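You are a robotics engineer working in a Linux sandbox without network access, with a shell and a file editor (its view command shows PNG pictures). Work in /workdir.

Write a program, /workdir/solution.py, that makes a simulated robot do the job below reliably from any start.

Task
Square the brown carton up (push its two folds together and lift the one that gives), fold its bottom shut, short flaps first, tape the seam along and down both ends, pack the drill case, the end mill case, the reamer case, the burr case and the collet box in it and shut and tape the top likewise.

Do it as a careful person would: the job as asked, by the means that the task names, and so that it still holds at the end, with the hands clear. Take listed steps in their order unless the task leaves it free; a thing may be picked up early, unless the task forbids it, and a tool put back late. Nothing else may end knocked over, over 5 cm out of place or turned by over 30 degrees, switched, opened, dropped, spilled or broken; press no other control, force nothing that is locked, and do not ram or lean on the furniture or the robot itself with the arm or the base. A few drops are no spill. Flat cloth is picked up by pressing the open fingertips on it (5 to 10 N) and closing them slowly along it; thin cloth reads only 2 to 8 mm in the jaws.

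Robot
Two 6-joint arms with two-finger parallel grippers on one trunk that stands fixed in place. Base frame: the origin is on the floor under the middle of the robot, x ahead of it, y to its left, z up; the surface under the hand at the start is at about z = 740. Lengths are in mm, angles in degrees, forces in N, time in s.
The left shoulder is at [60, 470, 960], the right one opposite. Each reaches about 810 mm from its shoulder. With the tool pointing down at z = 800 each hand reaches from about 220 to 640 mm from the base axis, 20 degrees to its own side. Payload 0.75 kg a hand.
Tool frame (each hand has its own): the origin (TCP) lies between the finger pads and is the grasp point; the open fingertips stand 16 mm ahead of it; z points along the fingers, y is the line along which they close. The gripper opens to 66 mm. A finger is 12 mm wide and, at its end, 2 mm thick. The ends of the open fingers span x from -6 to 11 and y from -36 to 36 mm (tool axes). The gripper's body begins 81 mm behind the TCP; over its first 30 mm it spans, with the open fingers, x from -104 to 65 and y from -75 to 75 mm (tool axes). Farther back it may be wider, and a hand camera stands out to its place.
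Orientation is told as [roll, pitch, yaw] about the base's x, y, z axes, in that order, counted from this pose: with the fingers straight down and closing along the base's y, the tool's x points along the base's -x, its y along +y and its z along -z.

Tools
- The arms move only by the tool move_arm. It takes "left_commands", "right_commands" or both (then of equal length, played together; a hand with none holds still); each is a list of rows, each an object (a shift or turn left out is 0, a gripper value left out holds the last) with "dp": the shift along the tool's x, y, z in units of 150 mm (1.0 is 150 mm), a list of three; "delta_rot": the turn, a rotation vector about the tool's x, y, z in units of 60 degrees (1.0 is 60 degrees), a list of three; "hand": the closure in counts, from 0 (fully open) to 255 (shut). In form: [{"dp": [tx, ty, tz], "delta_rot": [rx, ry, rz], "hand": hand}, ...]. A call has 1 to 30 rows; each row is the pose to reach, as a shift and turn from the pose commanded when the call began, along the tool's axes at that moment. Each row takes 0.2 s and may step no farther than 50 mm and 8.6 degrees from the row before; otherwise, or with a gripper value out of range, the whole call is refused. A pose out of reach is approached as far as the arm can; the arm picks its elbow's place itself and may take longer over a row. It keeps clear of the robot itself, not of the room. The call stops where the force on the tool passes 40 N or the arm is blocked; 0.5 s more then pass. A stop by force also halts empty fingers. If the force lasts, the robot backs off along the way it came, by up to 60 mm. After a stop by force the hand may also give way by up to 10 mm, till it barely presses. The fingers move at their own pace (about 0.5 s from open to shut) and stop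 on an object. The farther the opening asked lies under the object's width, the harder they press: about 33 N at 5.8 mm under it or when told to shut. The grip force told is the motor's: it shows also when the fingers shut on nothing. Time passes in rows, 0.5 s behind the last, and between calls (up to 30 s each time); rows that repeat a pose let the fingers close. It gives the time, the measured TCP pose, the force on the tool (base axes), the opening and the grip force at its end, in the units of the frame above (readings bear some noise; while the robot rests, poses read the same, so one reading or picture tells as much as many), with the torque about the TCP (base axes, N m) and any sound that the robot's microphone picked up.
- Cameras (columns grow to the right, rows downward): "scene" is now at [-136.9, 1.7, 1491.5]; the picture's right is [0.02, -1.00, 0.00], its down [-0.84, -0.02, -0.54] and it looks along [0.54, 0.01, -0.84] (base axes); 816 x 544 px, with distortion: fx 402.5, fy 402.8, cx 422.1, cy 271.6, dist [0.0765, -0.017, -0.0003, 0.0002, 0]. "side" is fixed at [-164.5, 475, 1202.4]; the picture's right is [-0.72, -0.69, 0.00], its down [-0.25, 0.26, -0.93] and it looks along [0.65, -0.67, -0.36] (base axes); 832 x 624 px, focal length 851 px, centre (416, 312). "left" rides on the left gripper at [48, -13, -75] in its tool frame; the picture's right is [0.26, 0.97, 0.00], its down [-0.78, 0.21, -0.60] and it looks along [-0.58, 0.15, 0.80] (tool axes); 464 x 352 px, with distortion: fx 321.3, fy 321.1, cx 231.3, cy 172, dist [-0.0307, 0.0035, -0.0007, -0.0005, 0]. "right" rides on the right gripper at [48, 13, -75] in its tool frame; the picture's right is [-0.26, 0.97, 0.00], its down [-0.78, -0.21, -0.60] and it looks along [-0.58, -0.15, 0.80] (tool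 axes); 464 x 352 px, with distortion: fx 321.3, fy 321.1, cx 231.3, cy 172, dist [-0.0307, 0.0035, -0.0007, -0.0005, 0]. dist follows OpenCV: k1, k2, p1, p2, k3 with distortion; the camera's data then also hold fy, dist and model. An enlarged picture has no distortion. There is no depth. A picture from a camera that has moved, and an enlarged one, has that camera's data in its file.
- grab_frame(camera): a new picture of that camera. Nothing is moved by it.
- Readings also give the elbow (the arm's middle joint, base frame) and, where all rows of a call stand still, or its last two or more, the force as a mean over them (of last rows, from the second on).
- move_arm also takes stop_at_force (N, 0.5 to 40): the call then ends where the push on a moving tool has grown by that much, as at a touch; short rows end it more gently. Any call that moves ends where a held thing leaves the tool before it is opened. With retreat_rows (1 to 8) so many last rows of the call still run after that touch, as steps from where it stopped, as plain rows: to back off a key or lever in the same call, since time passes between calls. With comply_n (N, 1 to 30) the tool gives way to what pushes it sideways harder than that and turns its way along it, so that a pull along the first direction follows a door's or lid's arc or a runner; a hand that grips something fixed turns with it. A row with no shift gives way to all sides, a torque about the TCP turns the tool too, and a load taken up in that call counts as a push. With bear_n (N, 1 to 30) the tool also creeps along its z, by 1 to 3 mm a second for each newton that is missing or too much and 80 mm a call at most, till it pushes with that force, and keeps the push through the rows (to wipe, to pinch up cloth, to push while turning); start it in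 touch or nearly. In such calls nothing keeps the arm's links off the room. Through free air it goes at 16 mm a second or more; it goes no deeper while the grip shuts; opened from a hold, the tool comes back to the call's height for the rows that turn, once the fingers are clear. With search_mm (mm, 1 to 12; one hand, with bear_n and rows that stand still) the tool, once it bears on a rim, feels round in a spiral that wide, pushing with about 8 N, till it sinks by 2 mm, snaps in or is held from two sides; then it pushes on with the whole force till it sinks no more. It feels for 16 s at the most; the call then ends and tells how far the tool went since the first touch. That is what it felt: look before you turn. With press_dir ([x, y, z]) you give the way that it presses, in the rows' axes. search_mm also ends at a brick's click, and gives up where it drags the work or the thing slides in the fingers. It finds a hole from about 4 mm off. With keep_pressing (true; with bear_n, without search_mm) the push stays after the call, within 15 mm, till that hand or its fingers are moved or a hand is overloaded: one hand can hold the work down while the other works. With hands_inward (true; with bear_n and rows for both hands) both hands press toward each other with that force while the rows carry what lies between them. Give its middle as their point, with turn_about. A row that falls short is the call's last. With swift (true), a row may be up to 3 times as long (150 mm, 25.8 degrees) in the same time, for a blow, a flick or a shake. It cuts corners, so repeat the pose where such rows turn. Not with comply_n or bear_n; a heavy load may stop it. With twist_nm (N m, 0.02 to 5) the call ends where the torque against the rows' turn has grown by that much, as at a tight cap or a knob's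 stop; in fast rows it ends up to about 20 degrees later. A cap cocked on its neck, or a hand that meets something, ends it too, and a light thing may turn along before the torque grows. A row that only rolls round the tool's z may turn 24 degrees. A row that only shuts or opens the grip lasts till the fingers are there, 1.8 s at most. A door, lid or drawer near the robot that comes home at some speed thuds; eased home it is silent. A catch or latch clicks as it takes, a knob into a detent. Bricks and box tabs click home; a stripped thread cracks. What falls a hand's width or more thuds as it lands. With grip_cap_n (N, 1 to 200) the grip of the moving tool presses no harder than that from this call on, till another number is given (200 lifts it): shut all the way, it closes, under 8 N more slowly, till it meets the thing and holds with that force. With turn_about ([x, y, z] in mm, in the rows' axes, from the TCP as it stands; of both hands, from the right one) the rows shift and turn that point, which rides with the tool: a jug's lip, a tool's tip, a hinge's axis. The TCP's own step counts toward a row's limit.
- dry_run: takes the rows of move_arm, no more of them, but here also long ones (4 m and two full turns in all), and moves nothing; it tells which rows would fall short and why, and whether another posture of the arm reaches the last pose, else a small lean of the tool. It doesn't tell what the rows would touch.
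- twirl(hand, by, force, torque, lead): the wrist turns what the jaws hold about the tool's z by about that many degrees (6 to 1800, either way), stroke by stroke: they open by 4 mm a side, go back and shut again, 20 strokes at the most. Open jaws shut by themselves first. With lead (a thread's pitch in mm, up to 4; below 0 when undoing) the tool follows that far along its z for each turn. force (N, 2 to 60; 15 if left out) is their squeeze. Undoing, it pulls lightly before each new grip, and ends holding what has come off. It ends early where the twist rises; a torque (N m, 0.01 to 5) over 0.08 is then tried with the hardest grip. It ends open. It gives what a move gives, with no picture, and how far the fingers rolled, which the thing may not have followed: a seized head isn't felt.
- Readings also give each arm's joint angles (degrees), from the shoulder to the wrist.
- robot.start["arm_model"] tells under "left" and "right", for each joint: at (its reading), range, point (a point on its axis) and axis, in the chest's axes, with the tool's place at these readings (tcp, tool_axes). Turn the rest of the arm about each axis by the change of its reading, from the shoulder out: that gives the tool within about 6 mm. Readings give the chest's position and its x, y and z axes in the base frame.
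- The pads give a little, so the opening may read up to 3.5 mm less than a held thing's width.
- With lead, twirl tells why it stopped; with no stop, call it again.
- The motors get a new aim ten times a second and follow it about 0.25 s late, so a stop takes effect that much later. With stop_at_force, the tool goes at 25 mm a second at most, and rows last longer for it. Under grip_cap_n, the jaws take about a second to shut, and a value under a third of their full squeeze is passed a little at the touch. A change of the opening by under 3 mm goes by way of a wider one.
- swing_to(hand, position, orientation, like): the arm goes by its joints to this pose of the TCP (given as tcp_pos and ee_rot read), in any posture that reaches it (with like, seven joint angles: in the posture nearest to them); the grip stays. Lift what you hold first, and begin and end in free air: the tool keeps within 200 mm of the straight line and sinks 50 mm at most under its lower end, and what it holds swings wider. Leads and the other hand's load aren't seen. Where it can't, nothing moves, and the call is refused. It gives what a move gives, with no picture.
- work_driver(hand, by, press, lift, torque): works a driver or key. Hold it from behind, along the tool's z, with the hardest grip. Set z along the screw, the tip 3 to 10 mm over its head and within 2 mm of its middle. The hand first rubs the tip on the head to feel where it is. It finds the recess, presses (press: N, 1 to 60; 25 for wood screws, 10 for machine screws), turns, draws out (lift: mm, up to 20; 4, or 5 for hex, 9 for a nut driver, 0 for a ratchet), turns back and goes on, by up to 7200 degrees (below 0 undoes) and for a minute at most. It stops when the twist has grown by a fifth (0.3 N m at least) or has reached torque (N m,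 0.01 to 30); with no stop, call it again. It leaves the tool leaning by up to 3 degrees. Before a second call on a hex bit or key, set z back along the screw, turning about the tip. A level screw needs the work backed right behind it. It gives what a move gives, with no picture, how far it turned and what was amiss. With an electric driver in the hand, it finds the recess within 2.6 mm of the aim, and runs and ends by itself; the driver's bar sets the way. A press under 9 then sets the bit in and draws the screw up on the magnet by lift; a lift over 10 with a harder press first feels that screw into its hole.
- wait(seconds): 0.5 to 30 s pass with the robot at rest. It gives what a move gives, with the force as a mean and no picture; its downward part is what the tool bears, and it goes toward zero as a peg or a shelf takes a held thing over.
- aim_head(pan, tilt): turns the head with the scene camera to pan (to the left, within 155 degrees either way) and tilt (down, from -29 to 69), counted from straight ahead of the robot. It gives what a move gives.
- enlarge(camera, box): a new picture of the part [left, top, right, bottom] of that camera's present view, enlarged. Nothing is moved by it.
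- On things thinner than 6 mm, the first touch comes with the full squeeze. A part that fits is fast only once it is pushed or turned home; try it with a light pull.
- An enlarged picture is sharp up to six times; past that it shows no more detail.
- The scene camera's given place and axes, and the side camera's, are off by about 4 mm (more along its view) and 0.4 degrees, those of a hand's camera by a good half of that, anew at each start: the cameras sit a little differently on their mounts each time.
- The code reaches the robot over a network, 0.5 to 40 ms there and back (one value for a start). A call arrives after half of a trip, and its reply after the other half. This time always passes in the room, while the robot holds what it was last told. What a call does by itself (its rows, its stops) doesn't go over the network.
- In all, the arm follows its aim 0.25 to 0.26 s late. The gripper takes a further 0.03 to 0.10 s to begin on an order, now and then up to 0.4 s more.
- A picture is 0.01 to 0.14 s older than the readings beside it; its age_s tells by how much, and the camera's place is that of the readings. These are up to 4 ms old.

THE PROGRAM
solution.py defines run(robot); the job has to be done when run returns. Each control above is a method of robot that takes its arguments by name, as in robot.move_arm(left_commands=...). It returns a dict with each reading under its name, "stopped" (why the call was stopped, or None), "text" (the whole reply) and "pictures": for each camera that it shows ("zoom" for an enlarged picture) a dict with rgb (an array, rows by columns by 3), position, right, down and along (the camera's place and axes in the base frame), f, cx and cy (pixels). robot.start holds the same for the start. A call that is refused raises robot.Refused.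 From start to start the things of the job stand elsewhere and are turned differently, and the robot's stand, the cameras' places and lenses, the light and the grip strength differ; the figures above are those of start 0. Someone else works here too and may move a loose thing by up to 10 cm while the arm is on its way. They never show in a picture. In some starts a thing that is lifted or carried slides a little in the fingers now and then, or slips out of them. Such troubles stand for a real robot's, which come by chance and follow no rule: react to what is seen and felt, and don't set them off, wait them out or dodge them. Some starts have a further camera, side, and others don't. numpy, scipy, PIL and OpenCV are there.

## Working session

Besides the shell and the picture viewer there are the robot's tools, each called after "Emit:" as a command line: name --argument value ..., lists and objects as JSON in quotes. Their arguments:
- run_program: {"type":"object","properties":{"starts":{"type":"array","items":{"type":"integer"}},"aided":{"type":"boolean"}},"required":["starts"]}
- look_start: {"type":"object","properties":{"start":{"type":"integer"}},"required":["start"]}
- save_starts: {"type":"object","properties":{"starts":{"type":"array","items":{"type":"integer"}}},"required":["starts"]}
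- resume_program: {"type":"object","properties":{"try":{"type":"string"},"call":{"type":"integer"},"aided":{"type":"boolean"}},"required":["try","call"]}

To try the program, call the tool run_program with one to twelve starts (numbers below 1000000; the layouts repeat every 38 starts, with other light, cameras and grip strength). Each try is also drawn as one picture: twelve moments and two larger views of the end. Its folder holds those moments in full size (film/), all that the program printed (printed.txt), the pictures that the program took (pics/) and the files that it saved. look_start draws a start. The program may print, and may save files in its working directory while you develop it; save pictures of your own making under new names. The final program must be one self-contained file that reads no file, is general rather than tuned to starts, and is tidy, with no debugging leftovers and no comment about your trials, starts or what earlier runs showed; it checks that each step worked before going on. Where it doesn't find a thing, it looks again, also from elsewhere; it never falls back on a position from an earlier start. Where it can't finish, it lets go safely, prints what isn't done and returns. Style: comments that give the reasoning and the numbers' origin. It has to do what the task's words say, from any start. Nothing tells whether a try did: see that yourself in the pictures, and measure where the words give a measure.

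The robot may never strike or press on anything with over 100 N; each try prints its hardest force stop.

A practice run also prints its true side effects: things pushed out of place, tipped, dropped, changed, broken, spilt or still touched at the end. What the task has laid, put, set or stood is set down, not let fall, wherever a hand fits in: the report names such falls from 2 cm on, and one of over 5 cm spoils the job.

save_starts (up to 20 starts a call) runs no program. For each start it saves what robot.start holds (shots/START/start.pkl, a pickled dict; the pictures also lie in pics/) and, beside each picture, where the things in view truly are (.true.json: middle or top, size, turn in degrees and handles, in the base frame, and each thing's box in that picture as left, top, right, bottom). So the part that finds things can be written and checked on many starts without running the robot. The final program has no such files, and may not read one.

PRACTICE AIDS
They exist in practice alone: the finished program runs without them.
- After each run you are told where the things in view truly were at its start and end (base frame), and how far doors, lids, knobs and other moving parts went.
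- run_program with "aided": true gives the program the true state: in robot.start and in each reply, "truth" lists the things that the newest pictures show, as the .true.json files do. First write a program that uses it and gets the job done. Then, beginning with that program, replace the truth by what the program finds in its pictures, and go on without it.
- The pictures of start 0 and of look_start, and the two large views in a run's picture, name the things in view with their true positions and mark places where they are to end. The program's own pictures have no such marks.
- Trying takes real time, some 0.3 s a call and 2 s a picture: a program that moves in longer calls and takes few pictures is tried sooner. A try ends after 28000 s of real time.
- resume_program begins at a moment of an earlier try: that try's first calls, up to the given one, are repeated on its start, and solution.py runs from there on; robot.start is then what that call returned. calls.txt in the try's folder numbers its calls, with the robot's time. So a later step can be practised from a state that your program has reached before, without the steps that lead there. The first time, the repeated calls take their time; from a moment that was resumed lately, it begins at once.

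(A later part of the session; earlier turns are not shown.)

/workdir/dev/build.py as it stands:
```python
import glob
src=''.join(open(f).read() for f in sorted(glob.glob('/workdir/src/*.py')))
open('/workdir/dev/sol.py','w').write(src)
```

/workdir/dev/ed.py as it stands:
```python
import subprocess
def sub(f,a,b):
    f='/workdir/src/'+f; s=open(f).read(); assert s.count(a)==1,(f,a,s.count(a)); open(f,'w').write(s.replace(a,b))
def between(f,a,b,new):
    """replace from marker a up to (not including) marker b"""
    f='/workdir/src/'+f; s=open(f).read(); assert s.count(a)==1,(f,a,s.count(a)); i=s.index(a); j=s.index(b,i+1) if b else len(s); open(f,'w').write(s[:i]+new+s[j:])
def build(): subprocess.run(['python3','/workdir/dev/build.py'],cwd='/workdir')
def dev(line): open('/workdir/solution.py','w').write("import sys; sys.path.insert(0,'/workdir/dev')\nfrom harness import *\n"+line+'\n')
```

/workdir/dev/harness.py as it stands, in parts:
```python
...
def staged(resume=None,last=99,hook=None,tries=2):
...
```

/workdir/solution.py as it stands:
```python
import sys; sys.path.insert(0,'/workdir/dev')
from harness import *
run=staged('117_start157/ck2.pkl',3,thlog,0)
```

```bash
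cd /workdir; cat src/f_plan.py; cat dev/simc.py | head -80; cat dev/sc.sh
```

```text
# ---------------------------------------------------------------------------------------------
# Planning

def gun_boxes(place):
    return [Box(placed(vec(*middle), place, GUN_HEIGHT), rot(Z, place[2]), vec(*size) / 2)
            for middle, size in GUN_SHAPE]


def carrying(hand, start, end, points, obstacles):
    """Joint angles that carry points, given in the tool's axes, directly and as low as gives them
    20 mm of room; shoulder and elbow bend away from the even glide for that."""
    def score(route):
        passed = [carried(points, chain(hand, a + k * (b - a))[0])
                  for a, b in zip([start] + route, route) for k in (0.5, 1)][:-1]
        return min(20, *(clearance(load, obstacles) for load in passed)) - 0.04 * np.mean(passed, (0, 1))[2]

    ways = np.linspace(start, end, 5)[1:-1]
    return max(([q + k * vec(0, shoulder, elbow, 0, 0, 0) for q, k in zip(ways, (1, 1, 0.6))] + [end]
                for shoulder in range(0, -25, -4) for elbow in range(-6, 25, 6)), key=score)


def layer(height):
    """An obstacle that stands for all that lies on the table, up to a height."""
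    return Box(vec(0, 0, TABLE), np.eye(3), vec(2000, 2000, height))


def flat_sweep(places):
    """Points that the flat carton passes when it is dragged through places."""
    return np.vstack([placed(FLAT, a + k * (b - a)) for a, b in zip(places, places[1:])
                      for k in np.linspace(0, 1, 2 + int(np.abs(b - a) @ (1, 1, 3) / 30))])


def stirred(start, via, end):
    """Places that turn the flat carton at `via`. Two fingertips have too little grip to turn it
    on the spot; while it slides in small circles, the table hardly resists 15 degrees a round."""
    count = 12 * int(np.ceil(abs(end[2] - start[2]) / 15))
    circles = [vec(*via[:2], start[2] + (end[2] - start[2]) * k / count) + 18 * heading(30 * k)
               for k in range(count)]
    return [start, *circles, end]


def plan_drag(start, obstacles):
    """Places that take the flat carton to where it is squared, with its left fold to the left.
    It is turned where there is room, and kept to the right as far as the gun lets the right
    hand work there, since that leaves more of the table to the cases."""
    start, best = vec(*start[:2], wrap(start[2] + 90) - 90), (-np.inf, None)
    for end in (vec(x, y, -90) for y in range(-250, -124, 25) for x in (400, 380, 420, 440)):
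        worth = min(25, clearance(hand_points(beside_folds(end, 0)[1], 0), obstacles))
        worth -= 0.04 * (end[1] + 250) + 0.03 * abs(end[0] - 400)
        for share in (0.5, 1, 0) if worth + 25 > best[0] else ():
            via = (start + share * (end - start))[:2]
            places = [start, vec(*via, start[2]), vec(*via, -90), end]
            score = worth + min(25, clearance(flat_sweep(places), obstacles))
            best = max(best, (score, places), key=lambda option: option[0])
    return best[1]


def best_drawing(options, outline, obstacles):
    """Of (hand, point, way), the hand and path with the most room for it and for the outline of
    what it draws, or None. As a last resort, this may take the arm close to its limits."""
    best = -4, None
    for hand, point, way in options:
        room = min(12, clearance(outline + way, obstacles))
        for lean, roll in ((lean, roll) for lean in (20, 30, 38, 44, 48, 52) for roll in (0, 90, -90)):
            path = drawing(hand, point, way, lean, roll)
            score = min(room, *(ease(hand, pose, 0, obstacles, 0.3) for pose in path)) - lean / 20
            best = max(best, (score, (hand, path)), key=lambda option: option[0])
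    return best[1]


def drawing_gun(place, obstacles):
    """A gun that stands on edge is drawn across by its roll and falls flat, on its plate if there
    is room. One that lies flat is drawn nearer by its handle, or else by its roll."""
    frame = gun_frame(place)
    roll, outline = carried(GUN_PARTS[1][0], frame).mean(0), carried(GUN_POINTS, frame)
    if abs(place[3]) == 90:
        options = [(RIGHT, roll + 55 * Z, side * 60 * frame.R[:, 2]) for side in (-1, 1)]
        return best_drawing(options, outline, obstacles)
    for point in (carried(vec(-110, -17.5, 0), frame) + 12 * Z, roll + 26 * Z):
        ways = [80 * heading(azimuth(SHOULDER[RIGHT] - point) + turn) for turn in (0, -30, 30, -60, 60)]
        if plan := best_drawing([(RIGHT, point, way) for way in ways], outline, obstacles):
            return plan
    return None


def hanging_gun(place, obstacles):
    """For a gun that lies flat: from over its handle's end down to it, and up till it hangs;
    or None."""
    def path(turn, lean, share):
        pose = by_handle_end(place, lean, turn)
        way = share * 200 * heading(place[2]) + (1 - share) * 150 * unit((SHOULDER[RIGHT] - pose.p) * (1, 1, 0))
        return [shifted(pose, 70 * Z), pose, shifted(pose, 45 * Z), shifted(pose, 320 * Z + way)]

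    def room(poses):
        return min(margin(RIGHT, poses, postures(RIGHT, poses[0])[0][0]),
                   *(ease(RIGHT, pose, 50, obstacles) for pose in poses), 12)

    best = max((path(turn, lean, share) for turn in (0, 12, -12) for lean in (0, 15, -15, 30, -30, 45, -45)
                for share in (0.7, 0.35, 0)), key=room)
    return best if room(best) > -4 else None


def traffic(drag, gun):
    """Points that the carton, the gun or a hand will pass near the table."""
    lying = lying_middle(vec(*drag[-1][:2], 0, 0)) + 75 * Y
    cartons = [FOLDING._replace(height=UPRIGHT), PACKING]
    pairs = [squaring(drag[-1], angle) for angle in (0, 40, 90)]
    pairs += [standing_up(lying, 90, 0, gap=gap) for gap in (0, 25)]
    pairs += [turning_over(carton.rim - DEPTH / 2 * Z, carton.yaw, 0, gap=gap)
              for carton in cartons for gap in (0, 25)]
    points = [hand_points(pose, 60) for pair in pairs for pose in pair]
    points += [flat_sweep(stirred(drag[0], drag[1], drag[-1])), hand_points(on_gun(gun), 60)]
    points += [placed(GUN_POINTS, gun, GUN_HEIGHT)]
    points += [placed(lattice((-105, 105), (-80, 80), (0, 0)), vec(*cartons[0][:3]) * k
                      + vec(*cartons[1][:3]) * (1 - k)) for k in (0, 0.5, 1)]
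    return np.vstack(points)


class Layout:
    """The cases on the table: how to hold them, and where to put them out of the way. Each
    choice is rated by its least room (mm), up to what is ample."""
    AMPLE = 12
    FINGER = 14                             # what an open finger takes up beside a case
    SIDES = {LEFT: range(400, -60, -15), RIGHT: range(-760, -400, 15)}

    def __init__(self, table, fixed, passing, cases):
        self.table, self.fixed, self.cases = table, fixed, cases
        self.room = {name: table.room(passing[passing[:, 2] < TABLE + size[2] + 15])
                     for name, (_, size) in CASES.items()}
        self.carton = []                    # its boxes as it is now
        self.carry = 100                    # how high a case is lifted to pass over the rest
        self.parked = set()

    def others(self, name, beside=0):
        return [case_box(other, place, beside) for other, place in self.cases.items() if other != name]

    def obstacles(self, name):
        return self.fixed + self.carton + self.others(name)

    def aside(self, name, place):
        return self.room[name][self.table.cells(footprint(name, place))].min() - 12

    def apart(self, name, place):
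        return min(clearance(footprint(name, place, self.FINGER), self.obstacles(name)),
                   clearance(footprint(name, place), self.others(name, self.FINGER)))

    def packable(self, name, place):
        return self.packing(name, place, PACKING)[0] - 4        # the carton is set down within 4 mm

    def in_the_way(self, name):
        return self.aside(name, self.cases[name]) < -3

    def to_move(self):
        """The cases in the carton's way, and once those that would be hard to pack; leftmost first."""
        return [name for name, place in sorted(self.cases.items(), key=lambda item: -item[1][1])
                if self.in_the_way(name) or name not in self.parked and self.packable(name, place) < 0]

    def lookouts(self, name):
        """Hands and poses whose cameras look steeply down on a case past the carton: far, then near."""
        point, obstacles = vec(*self.cases[name][:2], TABLE), self.obstacles(name) + [layer(50)]

        def score(option):
            camera = carried(CAMERA, option[1])
            free = clearance(np.linspace(point, camera, 20), self.carton)
            return min(4 * ease(*option, 66, obstacles), free) + 40 * unit(camera - point)[2]

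        turns = [(hand, leaning(heading(azimuth(point - SHOULDER[hand]) + turn), lean, roll)) for hand in HANDS
                 for turn in (0, -45, 45) for lean in (0, 15, 30, 45) for roll in range(0, 360, 30)]
        best = [max(((hand, Pose(point - R @ (CAMERA + distance * SIGHT), R)) for hand, R in turns), key=score)
                for distance in (310, 240)]
        return [option for option in best if ease(*option, 66, obstacles) > 0]

    def hold_room(self, name, place, hand, grasp, obstacles, height):
        """From the top of the lift down to where the fingers feel for the table."""
        low, raised, top = lifting(hand, on_table(name, grasp, place), height)
        feeling = shifted(low, (TABLE - tip_of(low)[2]) * Z)
        room, opening, load = self.AMPLE, CASES[name][1][1] + 16, load_points(name, grasp)
        for point in (*np.linspace(feeling.p, raised.p, 3), *np.linspace(top.p, raised.p, height // 35, False)):
            pose = Pose(point, low.R)
            if room > -10:
                room = min(room, ease(hand, pose, opening, obstacles), clearance(carried(load, pose), obstacles))
        return room

    def packing(self, name, place, carton):
        """The room, hand and grasp that are best for taking a case from a place into the carton."""
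        obstacles = carton_boxes(carton) + self.fixed + self.others(name)
        return max(((self.hold_room(name, place, hand, grasp, obstacles, 190), hand, grasp)
                    for hand in HANDS for grasp in grasps(name, packing=True)), key=lambda option: option[0])

    def holds(self, name, place, hand, options):
        """Those grasps that serve at a place, the roomiest and plainest first."""
        obstacles = self.obstacles(name)
        rooms = {grasp: self.hold_room(name, place, hand, grasp, obstacles, self.carry) for grasp in options}
        return sorted((grasp for grasp in options if rooms[grasp] > -4),
                      key=lambda grasp: np.abs(grasp[1:]) @ (0.1, 0.5, 0.1) - rooms[grasp])

    def best_place(self, name, hand, options, xs, ys, tests):
        best, move = 0, None
        for place in (vec(x, y, yaw) for yaw in (90, 0, 135, 45) for x in xs for y in ys):
            room = self.AMPLE - 4
            for test in tests:
                room = room if room <= best else min(room, test(name, place))
            for turned in (place, place + (0, 0, 180)) if room > best else ():
                for grasp in self.holds(name, turned, hand, options)[:1]:
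                    best, move = room, (hand, grasp, turned)
        return move

    def all_holds(self, name):
        holds = {hand: self.holds(name, self.cases[name], hand, grasps(name, packing=False))[:8] for hand in HANDS}
        return {hand: options for hand, options in holds.items() if options}

    def parking(self, name):
        """The hand, grasp and place for moving a case, or None. Each hand fills its own side from
        the far corner on. Failing that, a case that is in the way goes where it will have to be
        moved again: within the other hand's reach, or to wait for room near the carton."""
        holds = self.all_holds(name)
        sides = [(hand, range(590, 240, -15), self.SIDES[hand]) for hand in holds]
        searches = [(*side, (self.aside, self.apart, self.packable)) for side in sides]
        if len(holds) == 1:
            searches.append((*holds, range(400, 480, 15), (0, -15, 15, -30, 30), (self.apart,)))
        if self.in_the_way(name):
            searches += [(*side, (self.aside, self.apart)) for side in sides]
        moves = (self.best_place(name, hand, holds[hand], *where) for hand, *where in searches)
        return next(filter(None, moves), None)

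    def drawing_near(self, name):
        """For a case that no grasp reaches. Drawn by its nearer end, it also swings into line."""
        size, options = CASES[name][1], []
        ends = placed(np.array([(k * (size[0] / 2 - 12), 0, size[2]) for k in (-1, 1)]), self.cases[name])
        for turn, hand in ((turn, hand) for turn in (0, -25, 25, -50, 50) for hand in HANDS):
            point = min(ends, key=lambda end: np.linalg.norm(end - SHOULDER[hand]))
            options.append((hand, point, 65 * heading(azimuth(SHOULDER[hand] - point) + turn)))
        return best_drawing(options, footprint(name, self.cases[name]), self.obstacles(name))

    def toppling(self, name):
        """For a case that stands on its narrow side: drawn across by its top, it falls flat."""
        place = self.cases[name]
        point = vec(*place[:2], TABLE + CASES[name][1][1])
        return best_drawing([(hand, point, 35 * heading(place[2] + turn)) for hand in HANDS for turn in (90, -90)],
                            footprint(name, place), self.obstacles(name))
"""offline kinematic run of the case handling"""
from tv import *
import re,io,contextlib,traceback
from multiprocessing import Pool
DECK=PLATE._replace(half=PLATE.half+10)
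class W: pass
def run1(a):
    run,seed=a; rng=np.random.default_rng(seed); t0=time.process_time()
    job=pickle.load(open(f'../runs/{run}/ck0.pkl','rb'))[2]; L0=job.layout; m=job.motion
    for k,v in dict(grip=None,taped=False,held=None,sunk=NONE,upset=set(),carton=None).items(): setattr(job,k,v)
    for arm in m.arms.values(): arm.guessed=False; arm.load=(0.0,NONE)
    behind=L0.table.behind(); fixed=[DECK]+gun_boxes(job.gun)+behind
    L=job.layout=Layout(L0.table,fixed,traffic(plan_drag(job.flat,fixed),job.gun),{k:vec(*v[:3],0) for k,v in L0.cases.items()})
    true={k:v.copy() for k,v in L.cases.items()}; w=W(); w.held={}; w.packed=set(); w.worst={}; w.log=[]
    w.carton=[Box(vec(*job.flat[:2],740),rot(Z,job.flat[2]),vec(175,123,10))]
    w.target=list(CASES)[rng.integers(5)] if seed else None; w.cur=None; m.reading=dict(m.reading)
    def note(k,v,ctx):
        if v<w.worst.get(k,(99,))[0]: w.worst[k]=(v,ctx)
    def send(rows,jaws=None,**o):
        ctx=(w.cur or '')[:4]+':'+'>'.join(f.name+str(f.lineno) for f in traceback.extract_stack() if f.filename.endswith('sol.py') and f.name not in('attempt','follow','move'))[-34:]
        for h,rs in rows.items():
            arm=m.arms[h]; op=m.opening(h)
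            if jaws and h in jaws and jaws[h]>op: op=min(66,jaws[h])
            for q,push in rs:
                arm.sent=arm.command(q,push); p=chain(h,q)[0]
                c=clearance(carried(BODY,arm.sent),[PLATE]); note('plate',c,ctx); note('reach',postures(h,p)[1]-12,ctx)
                pts=hand_points(p,op); oth=[case_box(n,v) for n,v in true.items() if n!=w.cur and n not in w.packed]
                note('hand-case',clearance(pts,oth),ctx); note('hand-carton',clearance(pts,w.carton),ctx); note('hand-fixed',clearance(pts,gun_boxes(job.gun)+behind),ctx)
                if h in w.held:
                    n,P,R=w.held[h]; s=CASES[n][1]; cp=carried(P+lattice((-s[0]/2,s[0]/2),(-s[1]/2,s[1]/2),(0,s[2]))@R.T,p)
                    note('case-case',clearance(cp,oth),ctx); note('case-carton',clearance(cp,w.carton),ctx); note('case-fixed',clearance(cp,[PLATE]+gun_boxes(job.gun)+behind),ctx)
            low=hand_points(p,op)[:,2].min()
            if low<TABLE: q=nearest_posture(h,shifted(p,(TABLE-low)*Z),q)[0]
            m.reading[h+'_joint angles']=np.insert(q-arm.zero,2,0)
            if jaws and h in jaws:
                op=min(66,jaws[h])
                if h in w.held and op>CASES[w.held[h][0]][1][1]:
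                    n,P,R=w.held.pop(h); c=carried(P,p); true[n]=vec(*c[:2],azimuth((p.R@R)[:,0]),0)
                    if job.carton and np.hypot(*(c-job.carton.rim)[:2])<70: w.packed.add(n)
                    w.log.append(f'{n[0]}{h[0].upper()}>'+('box' if n in w.packed else '%d,%d'%tuple(c[:2])))
                elif op==0 and w.cur and np.hypot(*(tip_of(p)-true[w.cur][:3])[:2])<35 and tip_of(p)[2]<775:
                    v=true[w.cur]; w.held[h]=(w.cur,p.R.T@(vec(*v[:2],TABLE)-p.p),p.R.T@rot(Z,v[2]))
                m.reading[h+'_gripper_width']=CASES[w.held[h][0]][1][1] if h in w.held else op
    m.send=send
    def act(name,**k):
        h=k['hand']; m.reading[h+'_joint angles']=np.insert(m.arms[h].q-m.arms[h].zero,2,0)
    m.act=act
    see=lambda n,*a,**k: true[n]+rng.normal(0,1,4)*(2,2,1,0)
    job.find=see; job.look_at_case=see; job.eyes.view=job.eyes.hand_view=lambda *a:None
    job.is_packed=lambda n:n in w.packed; job.centre=lambda *a:None; job.look=lambda **k:job.carton
    def aim(n,*a):
        w.cur=n; Job.aim_at(job,n,*a)
        if n==w.target and (job.carton or rng.random()<.6):
            w.target=None
            for _ in range(200):
                v=true[n]+np.r_[rng.uniform(70,100)*heading(rng.uniform(0,360))[:2],rng.uniform(-15,15),0]; f=footprint(n,v)
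                if L.table.table[L.table.cells(f)].all() and f[:,0].min()>205 and clearance(f+5*Z,[case_box(k,x) for k,x in true.items() if k!=n and k not in w.packed]+w.carton+gun_boxes(job.gun))>12 and not(job.carton and np.abs((vec(*v[:2],0)-job.carton.rim)@rot(Z,job.carton.yaw))[:2].max()<100):
                    true[n]=v; w.log.append(f'MOVED {n[0]} %d,%d,%d'%tuple(v[:3])); break
    job.aim_at=aim
    def drawc(n,plan):
        w.cur=n
        if plan:
            job.draw(*plan); d=tip_of(plan[1][3])-tip_of(plan[1][2]); true[n]=true[n]+np.r_[0.9*d,0]; w.log.append(f'DRAW {n[0]}{plan[0][0]}'); job.locate(n)
        return bool(plan)
    job.draw_case=drawc
    out=io.StringIO()
    with contextlib.redirect_stdout(out):
        try:
            ok=job.attempt('room',job.clear_table)
            if ok:
                job.carton=PACKING._replace(x=PACKING.x+rng.normal(0,3),y=rng.normal(0,4),yaw=92+rng.normal(0,1.5)); w.carton=carton_boxes(job.carton); w.log.append('|')
                ok=all(job.attempt(n,job.pack,n) for n in CASES)
        except Exception: ok=False; print(traceback.format_exc()[-400:])
    tr=[l for l in dict.fromkeys(out.getvalue().splitlines()) if '(0 mm)' not in l]
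    bad=' '.join(f'{k}={v[0]:.0f}@{v[1]}' for k,v in w.worst.items() if v[0]<(3 if k=='plate' else 0))
    return f"{'ok  ' if ok else 'FAIL'} {run} {seed} {time.process_time()-t0:.0f}s {' '.join(w.log)}"+(f'\n      BAD {bad}' if bad else '')+''.join('\n      '+l for l in tr)
def runs():
    R={}
    for f in sorted(glob.glob('../runs/*/ck0.pkl')): R[int(re.search(r'start(\d+)',f).group(1))%38]=f.split('/')[2]
    return R
f=$1; grep -c ^ok $f; grep -c ^FAIL $f; grep -A3 ^FAIL $f | grep -v "^ok" | cut -c1-200; grep -E "^      [^B]" $f | sed -E 's/[-0-9.]+//g' | sort | uniq -c; grep -o "[a-z-]*=-\?[0-9]*@[a-z ]\{0,4\}:[^ ]*" $f | sed -E 's/@[a-z ]*:?/ /' | python3 -c "
import sys,collections
d=collections.defaultdict(list)
for l in sys.stdin:
    a=l.split(); k,v=a[0].split('='); d[k,' '.join(a[1:])[-24:]].append(int(v))
for k,v in sorted(d.items()): print(k,sorted(v))"; grep -c DRAW $f
```

```bash
cd /workdir/dev; python3 - <<'EOF'
from ed import *
build(); dev("run=staged(None,99,None,4)")
EOF
cat ../solution.py; tail -12 simc.py; (timeout 2400 python3 simc.py 0,1,2 114_start153 114_start154 114_start156 114_start158 114_start160 117_start168 117_start169 117_start170 117_start172 > simc4.txt 2>&1 &)
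```

```text
import sys; sys.path.insert(0,'/workdir/dev')
from harness import *
run=staged(None,99,None,4)
        except Exception: ok=False; print(traceback.format_exc()[-400:])
    tr=[l for l in dict.fromkeys(out.getvalue().splitlines()) if '(0 mm)' not in l]
    bad=' '.join(f'{k}={v[0]:.0f}@{v[1]}' for k,v in w.worst.items() if v[0]<(3 if k=='plate' else 0))
    return f"{'ok  ' if ok else 'FAIL'} {run} {seed} {time.process_time()-t0:.0f}s {' '.join(w.log)}"+(f'\n      BAD {bad}' if bad else '')+''.join('\n      '+l for l in tr)
def runs():
    R={}
    for f in sorted(glob.glob('../runs/*/ck0.pkl')): R[int(re.search(r'start(\d+)',f).group(1))%38]=f.split('/')[2]
    return R
if __name__=='__main__':
    seeds=[int(s) for s in sys.argv[1:] if s.isdigit()]; names=[s for s in sys.argv[1:] if not s.isdigit()]
    jobs=[(r,s) for s in seeds for r in names] if names else [(r,s and s*100+k) for s in seeds for k,r in sorted(runs().items())]
    for r in Pool(2).imap(run1,jobs): print(r,flush=True)
```

Emit:
run_program --starts '[191,192,194,196,198,206,207,208,210,220,173,174]' --aided true

```text
start 191: the program ran to its end; ended at 1343 s after 666 calls; force stops 0; side effects: none; picture: runs/121_start191/film.png
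truly, at the start (base frame, mm): brown carton middle [460.0, -188.0, 742.0], turned -76.0 degrees; drill case middle [316.0, -6.0, 751.0], turned 39.0 degrees; brown carton inside top [419.0, -199.0, 818.0], turned -76.0 degrees; end mill case middle [331.0, 156.0, 752.0], turned 160.0 degrees; reamer case middle [609.0, -37.0, 753.0], turned -107.0 degrees; burr case middle [479.0, 86.0, 750.0], turned 76.0 degrees; collet box middle [573.0, 118.0, 764.0], turned 172.0 degrees; brown carton back bottom flap middle [414.0, -355.0, 751.0], turned to 0.0 degrees (shut 90.0, open 0.0); brown carton back wall middle [497.0, -333.0, 751.0], turned to 178.0 degrees (shut 90.0, open 0.0); brown carton right bottom flap middle [424.0, -378.0, 744.0], turned to -0.0 degrees (shut 90.0, open 0.0); brown carton front bottom flap middle [376.0, -210.0, 742.0], turned to 0.0 degrees (shut 90.0, open 0.0); brown carton left bottom flap middle [374.0, -184.0, 748.0], turned to 0.0 degrees (shut 90.0, open 0.0); brown carton left wall middle [453.0, -164.0, 748.0], turned to 2.0 degrees (shut 90.0, open 0.0); brown carton back top flap middle [581.0, -312.0, 751.0], turned to 0.0 degrees (shut 90.0, open 0.0); brown carton right top flap middle [583.0, -337.0, 744.0], turned to -0.0 degrees (shut 90.0, open 0.0); blue tape gun middle [466.0, -519.0, 769.0], turned 26.0 degrees
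truly, at the end (base frame, mm): brown carton middle [451.0, -38.0, 790.0], turned -39.0 degrees; drill case middle [451.0, -133.0, 758.0], turned -131.0 degrees; brown carton inside top [403.0, -98.0, 748.0], turned -39.0 degrees; end mill case middle [362.0, -58.0, 759.0], turned 50.0 degrees; reamer case middle [410.0, -97.0, 756.0], turned 51.0 degrees; burr case middle [389.0, -120.0, 779.0], turned -127.0 degrees; collet box middle [433.0, -62.0, 793.0], turned 52.0 degrees; blue tape gun middle [467.0, -511.0, 769.0], turned 26.0 degrees; brown carton back top flap middle [381.0, -130.0, 838.0], turned to 90.1 degrees (shut 90.0, open 0.0); brown carton right top flap middle [453.0, -139.0, 834.0], turned to 90.1 degrees (shut 90.0, open 0.0); brown carton back wall middle [357.0, -160.0, 790.0], turned to 91.1 degrees (shut 90.0, open 0.0); brown carton right wall middle [483.0, -163.0, 790.0], turned to 88.9 degrees (shut 90.0, open 0.0)
truly, parts that move: brown carton back bottom flap turns from 90 (shut) to 0 (open) degrees: 0 at the start, 0 to 90.5 on the way, 90 at the end; brown carton back wall turns from 90 (shut) to 0 (open) degrees: 178 at the start, 83 to 178 on the way, 91.1 at the end; brown carton right bottom flap turns from 90 (shut) to 0 (open) degrees: -0 at the start, -0 to 161.3 on the way, 89.7 at the end; brown carton front bottom flap turns from 90 (shut) to 0 (open) degrees: 0 at the start, -0.1 to 90.5 on the way, 90 at the end; brown carton left bottom flap turns from 90 (shut) to 0 (open) degrees: 0 at the start, 0 to 160 on the way, 89.7 at the end; brown carton left wall turns from 90 (shut) to 0 (open) degrees: 2 at the start, 2 to 97 on the way, 88.9 at the end; brown carton back top flap turns from 90 (shut) to 0 (open) degrees: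 0 at the start, -125.6 to 90.3 on the way, 90.1 at the end; brown carton right top flap turns from 90 (shut) to 0 (open) degrees: -0 at the start, -0 to 148 on the way, 90.1 at the end

start 192: the program ran to its end; ended at 1273 s after 627 calls; force stops 0; side effects: none; picture: runs/121_start192/film.png
truly, at the start (base frame, mm): brown carton middle [346.0, -121.0, 742.0], turned -39.0 degrees; drill case middle [403.0, 314.0, 751.0], turned -107.0 degrees; brown carton inside top [319.0, -154.0, 818.0], turned -39.0 degrees; end mill case middle [349.0, 184.0, 752.0], turned 9.0 degrees; reamer case middle [418.0, 69.0, 753.0], turned -48.0 degrees; burr case middle [589.0, 222.0, 750.0], turned -120.0 degrees; collet box middle [302.0, 80.0, 764.0], turned -85.0 degrees; brown carton left wall middle [326.0, -105.0, 748.0], turned to 2.0 degrees (shut 90.0, open 0.0); brown carton left top flap middle [378.0, -41.0, 748.0], turned to 0.0 degrees (shut 90.0, open 0.0); brown carton front top flap middle [400.0, -53.0, 742.0], turned to 0.0 degrees (shut 90.0, open 0.0); brown carton left bottom flap middle [274.0, -169.0, 748.0], turned to 0.0 degrees (shut 90.0, open 0.0); brown carton front bottom flap middle [292.0, -188.0, 742.0], turned to 0.0 degrees (shut 90.0, open 0.0); brown carton back wall middle [462.0, -215.0, 751.0], turned to 178.0 degrees (shut 90.0, open 0.0); brown carton back top flap middle [517.0, -147.0, 751.0], turned to 0.0 degrees (shut 90.0, open 0.0); brown carton back bottom flap middle [408.0, -282.0, 751.0], turned to 0.0 degrees (shut 90.0, open 0.0); brown carton right top flap middle [534.0, -166.0, 744.0], turned to -0.0 degrees (shut 90.0, open 0.0)
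truly, at the end (base frame, mm): brown carton middle [455.0, -48.0, 790.0], turned -40.0 degrees; drill case middle [455.0, -131.0, 758.0], turned -129.0 degrees; brown carton inside top [406.0, -106.0, 748.0], turned -40.0 degrees; end mill case middle [368.0, -61.0, 759.0], turned -128.0 degrees; reamer case middle [417.0, -96.0, 756.0], turned 51.0 degrees; burr case middle [392.0, -121.0, 779.0], turned 53.0 degrees; collet box middle [437.0, -69.0, 793.0], turned -129.0 degrees; blue tape gun middle [494.0, -444.0, 769.0], turned -6.0 degrees; brown carton back top flap middle [384.0, -139.0, 838.0], turned to 90.2 degrees (shut 90.0, open 0.0); brown carton right top flap middle [455.0, -149.0, 834.0], turned to 90.0 degrees (shut 90.0, open 0.0); brown carton back wall middle [359.0, -168.0, 790.0], turned to 91.6 degrees (shut 90.0, open 0.0); brown carton right wall middle [485.0, -173.0, 790.0], turned to 88.4 degrees (shut 90.0, open 0.0)
truly, parts that move: brown carton left wall turns from 90 (shut) to 0 (open) degrees: 2 at the start, 2 to 100.5 on the way, 88.4 at the end; brown carton left top flap turns from 90 (shut) to 0 (open) degrees: 0 at the start, 0 to 145.2 on the way, 90 at the end; brown carton front top flap turns from 90 (shut) to 0 (open) degrees: 0 at the start, -125.1 to 90.3 on the way, 90.3 at the end; brown carton left bottom flap turns from 90 (shut) to 0 (open) degrees: 0 at the start, 0 to 163 on the way, 89.7 at the end; brown carton front bottom flap turns from 90 (shut) to 0 (open) degrees: 0 at the start, -0.3 to 90.6 on the way, 90 at the end; brown carton back wall turns from 90 (shut) to 0 (open) degrees: 178 at the start, 79.5 to 178 on the way, 91.6 at the end; brown carton back top flap turns from 90 (shut) to 0 (open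) degrees: 0 at the start, -128.8 to 90.3 on the way, 90.2 at the end; brown carton back bottom flap turns from 90 (shut) to 0 (open) degrees: 0 at the start, 0 to 90.6 on the way, 90 at the end

start 194: the program ran to its end; ended at 1393 s after 695 calls; force stops 0; side effects: none; picture: runs/121_start194/film.png
truly, at the start (base frame, mm): brown carton middle [389.0, -263.0, 742.0], turned -84.0 degrees; drill case middle [349.0, -57.0, 751.0], turned -40.0 degrees; brown carton inside top [348.0, -268.0, 818.0], turned -84.0 degrees; end mill case middle [398.0, 50.0, 752.0], turned 163.0 degrees; reamer case middle [533.0, -36.0, 753.0], turned -38.0 degrees; burr case middle [344.0, 133.0, 750.0], turned -3.0 degrees; collet box middle [515.0, 60.0, 764.0], turned 113.0 degrees; brown carton back bottom flap middle [320.0, -421.0, 751.0], turned to 0.0 degrees (shut 90.0, open 0.0); brown carton left bottom flap middle [305.0, -247.0, 748.0], turned to 0.0 degrees (shut 90.0, open 0.0); brown carton front bottom flap middle [304.0, -272.0, 742.0], turned to 0.0 degrees (shut 90.0, open 0.0); brown carton back wall middle [406.0, -412.0, 751.0], turned to 178.0 degrees (shut 90.0, open 0.0); brown carton left wall middle [387.0, -238.0, 748.0], turned to 2.0 degrees (shut 90.0, open 0.0); brown carton right bottom flap middle [327.0, -446.0, 744.0], turned to -0.0 degrees (shut 90.0, open 0.0); brown carton right wall middle [409.0, -437.0, 744.0], turned to 2.0 degrees (shut 90.0, open 0.0); brown carton back top flap middle [492.0, -402.0, 751.0], turned to 0.0 degrees (shut 90.0, open 0.0); brown carton left top flap middle [469.0, -229.0, 748.0], turned to 0.0 degrees (shut 90.0, open 0.0)
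truly, at the end (base frame, mm): brown carton middle [451.0, -45.0, 790.0], turned -40.0 degrees; drill case middle [446.0, -135.0, 758.0], turned 49.0 degrees; brown carton inside top [401.0, -103.0, 748.0], turned -40.0 degrees; end mill case middle [357.0, -66.0, 759.0], turned -127.0 degrees; reamer case middle [400.0, -106.0, 756.0], turned 52.0 degrees; burr case middle [382.0, -128.0, 779.0], turned -128.0 degrees; collet box middle [431.0, -68.0, 793.0], turned -128.0 degrees; brown carton back top flap middle [380.0, -136.0, 838.0], turned to 90.1 degrees (shut 90.0, open 0.0); blue tape gun middle [420.0, -651.0, 769.0], turned 34.0 degrees; brown carton right top flap middle [451.0, -147.0, 834.0], turned to 90.0 degrees (shut 90.0, open 0.0); brown carton back wall middle [355.0, -165.0, 790.0], turned to 91.8 degrees (shut 90.0, open 0.0); brown carton right wall middle [481.0, -171.0, 790.0], turned to 88.2 degrees (shut 90.0, open 0.0)
truly, parts that move: brown carton back bottom flap turns from 90 (shut) to 0 (open) degrees: 0 at the start, 0 to 90.5 on the way, 90 at the end; brown carton left bottom flap turns from 90 (shut) to 0 (open) degrees: 0 at the start, 0 to 160.9 on the way, 89.7 at the end; brown carton front bottom flap turns from 90 (shut) to 0 (open) degrees: 0 at the start, 0 to 90.5 on the way, 90 at the end; brown carton back wall turns from 90 (shut) to 0 (open) degrees: 178 at the start, 83.1 to 178 on the way, 91.8 at the end; brown carton left wall turns from 90 (shut) to 0 (open) degrees: 2 at the start, 2 to 96.9 on the way, 88.2 at the end; brown carton right bottom flap turns from 90 (shut) to 0 (open) degrees: -0 at the start, -0 to 160.4 on the way, 89.7 at the end; brown carton right wall turns from 90 (shut) to 0 (open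) degrees: 2 at the start, 2 to 96.9 on the way, 88.2 at the end; brown carton back top flap turns from 90 (shut) to 0 (open) degrees: 0 at the start, -119.4 to 90.3 on the way, 90.1 at the end

start 196: the program ran to its end; ended at 1257 s after 627 calls; force stops 0; side effects: none; picture: runs/121_start196/film.png
truly, at the start (base frame, mm): brown carton middle [327.0, -155.0, 742.0], turned -66.0 degrees; drill case middle [352.0, 212.0, 751.0], turned -70.0 degrees; brown carton inside top [289.0, -172.0, 818.0], turned -66.0 degrees; end mill case middle [355.0, 33.0, 752.0], turned -140.0 degrees; reamer case middle [587.0, -93.0, 753.0], turned 153.0 degrees; burr case middle [543.0, 42.0, 750.0], turned 145.0 degrees; collet box middle [450.0, 121.0, 764.0], turned -6.0 degrees; brown carton back wall middle [388.0, -292.0, 751.0], turned to 178.0 degrees (shut 90.0, open 0.0); brown carton left wall middle [317.0, -132.0, 748.0], turned to 2.0 degrees (shut 90.0, open 0.0); brown carton back top flap middle [467.0, -257.0, 751.0], turned to 0.0 degrees (shut 90.0, open 0.0); brown carton back bottom flap middle [309.0, -327.0, 751.0], turned to 0.0 degrees (shut 90.0, open 0.0); brown carton right wall middle [398.0, -315.0, 744.0], turned to 2.0 degrees (shut 90.0, open 0.0); brown carton front top flap middle [406.0, -120.0, 742.0], turned to 0.0 degrees (shut 90.0, open 0.0); brown carton left top flap middle [392.0, -98.0, 748.0], turned to 0.0 degrees (shut 90.0, open 0.0); brown carton front bottom flap middle [248.0, -190.0, 742.0], turned to 0.0 degrees (shut 90.0, open 0.0); brown carton left bottom flap middle [242.0, -165.0, 748.0], turned to 0.0 degrees (shut 90.0, open 0.0)
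truly, at the end (base frame, mm): brown carton middle [449.0, -44.0, 790.0], turned -40.0 degrees; drill case middle [445.0, -133.0, 758.0], turned 49.0 degrees; brown carton inside top [399.0, -102.0, 748.0], turned -40.0 degrees; end mill case middle [360.0, -64.0, 759.0], turned 51.0 degrees; reamer case middle [406.0, -99.0, 756.0], turned -130.0 degrees; burr case middle [382.0, -125.0, 779.0], turned -127.0 degrees; collet box middle [431.0, -61.0, 793.0], turned -40.0 degrees; blue tape gun middle [405.0, -523.0, 769.0], turned 23.0 degrees; brown carton back top flap middle [375.0, -133.0, 838.0], turned to 90.1 degrees (shut 90.0, open 0.0); brown carton right top flap middle [448.0, -145.0, 834.0], turned to 90.0 degrees (shut 90.0, open 0.0); brown carton back wall middle [350.0, -162.0, 790.0], turned to 90.6 degrees (shut 90.0, open 0.0); brown carton right wall middle [477.0, -169.0, 790.0], turned to 89.4 degrees (shut 90.0, open 0.0)
truly, parts that move: brown carton back wall turns from 90 (shut) to 0 (open) degrees: 178 at the start, 81.8 to 178 on the way, 90.6 at the end; brown carton left wall turns from 90 (shut) to 0 (open) degrees: 2 at the start, 2 to 98.2 on the way, 89.4 at the end; brown carton back top flap turns from 90 (shut) to 0 (open) degrees: 0 at the start, -121.8 to 90.3 on the way, 90.1 at the end; brown carton back bottom flap turns from 90 (shut) to 0 (open) degrees: 0 at the start, -1.5 to 90.5 on the way, 90 at the end; brown carton right wall turns from 90 (shut) to 0 (open) degrees: 2 at the start, 2 to 98.2 on the way, 89.4 at the end; brown carton front top flap turns from 90 (shut) to 0 (open) degrees: 0 at the start, -121.2 to 90.3 on the way, 90.3 at the end; brown carton left top flap turns from 90 (shut) to 0 (open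) degrees: 0 at the start, 0 to 145.2 on the way, 90 at the end; brown carton front bottom flap turns from 90 (shut) to 0 (open) degrees: 0 at the start, 0 to 90.5 on the way, 90 at the end

start 198: the program ran to its end; ended at 1249 s after 617 calls; force stops 0; side effects: none; picture: runs/121_start198/film.png
truly, at the start (base frame, mm): brown carton middle [514.0, -201.0, 742.0], turned -99.0 degrees; drill case middle [285.0, -77.0, 751.0], turned 100.0 degrees; brown carton inside top [472.0, -194.0, 818.0], turned -99.0 degrees; end mill case middle [375.0, 50.0, 752.0], turned -85.0 degrees; reamer case middle [413.0, -42.0, 753.0], turned -5.0 degrees; burr case middle [476.0, 41.0, 750.0], turned -136.0 degrees; collet box middle [578.0, 6.0, 764.0], turned -96.0 degrees; brown carton back bottom flap middle [404.0, -335.0, 751.0], turned to 0.0 degrees (shut 90.0, open 0.0); brown carton right bottom flap middle [404.0, -361.0, 744.0], turned to -0.0 degrees (shut 90.0, open 0.0); brown carton back wall middle [490.0, -349.0, 751.0], turned to 178.0 degrees (shut 90.0, open 0.0); brown carton front bottom flap middle [428.0, -187.0, 742.0], turned to 0.0 degrees (shut 90.0, open 0.0); brown carton left bottom flap middle [436.0, -163.0, 748.0], turned to 0.0 degrees (shut 90.0, open 0.0); brown carton back top flap middle [575.0, -363.0, 751.0], turned to 0.0 degrees (shut 90.0, open 0.0); brown carton left wall middle [518.0, -176.0, 748.0], turned to 2.0 degrees (shut 90.0, open 0.0); brown carton front top flap middle [599.0, -215.0, 742.0], turned to 0.0 degrees (shut 90.0, open 0.0); brown carton left top flap middle [599.0, -190.0, 748.0], turned to 0.0 degrees (shut 90.0, open 0.0)
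truly, at the end (base frame, mm): brown carton middle [451.0, -41.0, 790.0], turned -40.0 degrees; drill case middle [451.0, -132.0, 758.0], turned 49.0 degrees; brown carton inside top [402.0, -99.0, 748.0], turned -40.0 degrees; end mill case middle [367.0, -57.0, 759.0], turned -128.0 degrees; reamer case middle [403.0, -97.0, 756.0], turned -129.0 degrees; burr case middle [387.0, -116.0, 779.0], turned -132.0 degrees; collet box middle [432.0, -64.0, 793.0], turned 49.0 degrees; blue tape gun middle [435.0, -622.0, 769.0], turned 28.0 degrees; brown carton back top flap middle [381.0, -133.0, 838.0], turned to 90.1 degrees (shut 90.0, open 0.0); brown carton right top flap middle [452.0, -143.0, 834.0], turned to 90.0 degrees (shut 90.0, open 0.0); brown carton back wall middle [357.0, -162.0, 790.0], turned to 92.3 degrees (shut 90.0, open 0.0); brown carton right wall middle [482.0, -167.0, 790.0], turned to 87.7 degrees (shut 90.0, open 0.0)
truly, parts that move: brown carton back bottom flap turns from 90 (shut) to 0 (open) degrees: 0 at the start, -1.5 to 90.5 on the way, 90 at the end; brown carton right bottom flap turns from 90 (shut) to 0 (open) degrees: -0 at the start, -0 to 163.1 on the way, 89.7 at the end; brown carton back wall turns from 90 (shut) to 0 (open) degrees: 178 at the start, 82 to 178 on the way, 92.3 at the end; brown carton front bottom flap turns from 90 (shut) to 0 (open) degrees: 0 at the start, -0.1 to 90.5 on the way, 90 at the end; brown carton left bottom flap turns from 90 (shut) to 0 (open) degrees: 0 at the start, 0 to 162.5 on the way, 89.7 at the end; brown carton back top flap turns from 90 (shut) to 0 (open) degrees: 0 at the start, -121.8 to 90.3 on the way, 90.1 at the end; brown carton left wall turns from 90 (shut)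 to 0 (open) degrees: 2 at the start, 2 to 98 on the way, 87.7 at the end; brown carton front top flap turns from 90 (shut) to 0 (open) degrees: 0 at the start, -123.5 to 90.3 on the way, 90.3 at the end

start 206: the program ran to its end; ended at 1217 s after 601 calls; force stops 0; side effects: none; picture: runs/121_start206/film.png
truly, at the start (base frame, mm): brown carton middle [359.0, -247.0, 742.0], turned -98.0 degrees; drill case middle [339.0, 3.0, 751.0], turned -29.0 degrees; brown carton inside top [317.0, -242.0, 818.0], turned -98.0 degrees; end mill case middle [391.0, 116.0, 752.0], turned 20.0 degrees; reamer case middle [473.0, -60.0, 753.0], turned -60.0 degrees; burr case middle [575.0, 48.0, 750.0], turned -95.0 degrees; collet box middle [512.0, 160.0, 764.0], turned -57.0 degrees; brown carton left top flap middle [444.0, -234.0, 748.0], turned to 0.0 degrees (shut 90.0, open 0.0); brown carton left wall middle [362.0, -222.0, 748.0], turned to 2.0 degrees (shut 90.0, open 0.0); brown carton front top flap middle [444.0, -259.0, 742.0], turned to 0.0 degrees (shut 90.0, open 0.0); brown carton back wall middle [338.0, -396.0, 751.0], turned to 178.0 degrees (shut 90.0, open 0.0); brown carton back top flap middle [424.0, -408.0, 751.0], turned to 0.0 degrees (shut 90.0, open 0.0); brown carton left bottom flap middle [281.0, -211.0, 748.0], turned to 0.0 degrees (shut 90.0, open 0.0); brown carton front bottom flap middle [273.0, -236.0, 742.0], turned to 0.0 degrees (shut 90.0, open 0.0); brown carton right top flap middle [417.0, -432.0, 744.0], turned to -0.0 degrees (shut 90.0, open 0.0); brown carton right wall middle [335.0, -421.0, 744.0], turned to 2.0 degrees (shut 90.0, open 0.0)
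truly, at the end (base frame, mm): brown carton middle [454.0, -42.0, 790.0], turned -41.0 degrees; drill case middle [443.0, -130.0, 758.0], turned 48.0 degrees; brown carton inside top [404.0, -100.0, 748.0], turned -41.0 degrees; end mill case middle [366.0, -64.0, 759.0], turned -131.0 degrees; reamer case middle [404.0, -100.0, 756.0], turned 48.0 degrees; burr case middle [387.0, -123.0, 779.0], turned 48.0 degrees; collet box middle [439.0, -64.0, 793.0], turned 50.0 degrees; blue tape gun middle [448.0, -566.0, 769.0], turned -2.0 degrees; brown carton back top flap middle [381.0, -131.0, 838.0], turned to 90.1 degrees (shut 90.0, open 0.0); brown carton right top flap middle [453.0, -143.0, 834.0], turned to 90.0 degrees (shut 90.0, open 0.0); brown carton back wall middle [356.0, -160.0, 790.0], turned to 91.0 degrees (shut 90.0, open 0.0); brown carton right wall middle [482.0, -168.0, 790.0], turned to 89.0 degrees (shut 90.0, open 0.0)
truly, parts that move: brown carton left top flap turns from 90 (shut) to 0 (open) degrees: 0 at the start, 0 to 145.2 on the way, 90 at the end; brown carton left wall turns from 90 (shut) to 0 (open) degrees: 2 at the start, 2 to 99.7 on the way, 89 at the end; brown carton front top flap turns from 90 (shut) to 0 (open) degrees: 0 at the start, -120.8 to 90.3 on the way, 90.3 at the end; brown carton back wall turns from 90 (shut) to 0 (open) degrees: 178 at the start, 80.3 to 178 on the way, 91 at the end; brown carton back top flap turns from 90 (shut) to 0 (open) degrees: 0 at the start, -125.3 to 90.3 on the way, 90.1 at the end; brown carton left bottom flap turns from 90 (shut) to 0 (open) degrees: 0 at the start, 0 to 160.2 on the way, 89.7 at the end; brown carton front bottom flap turns from 90 (shut) to 0 (open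) degrees: 0 at the start, 0 to 90.5 on the way, 90 at the end; brown carton right top flap turns from 90 (shut) to 0 (open) degrees: -0 at the start, -0 to 148 on the way, 90 at the end

start 207: the program ran to its end; ended at 1374 s after 666 calls; force stops 0; side effects: none; picture: runs/121_start207/film.png
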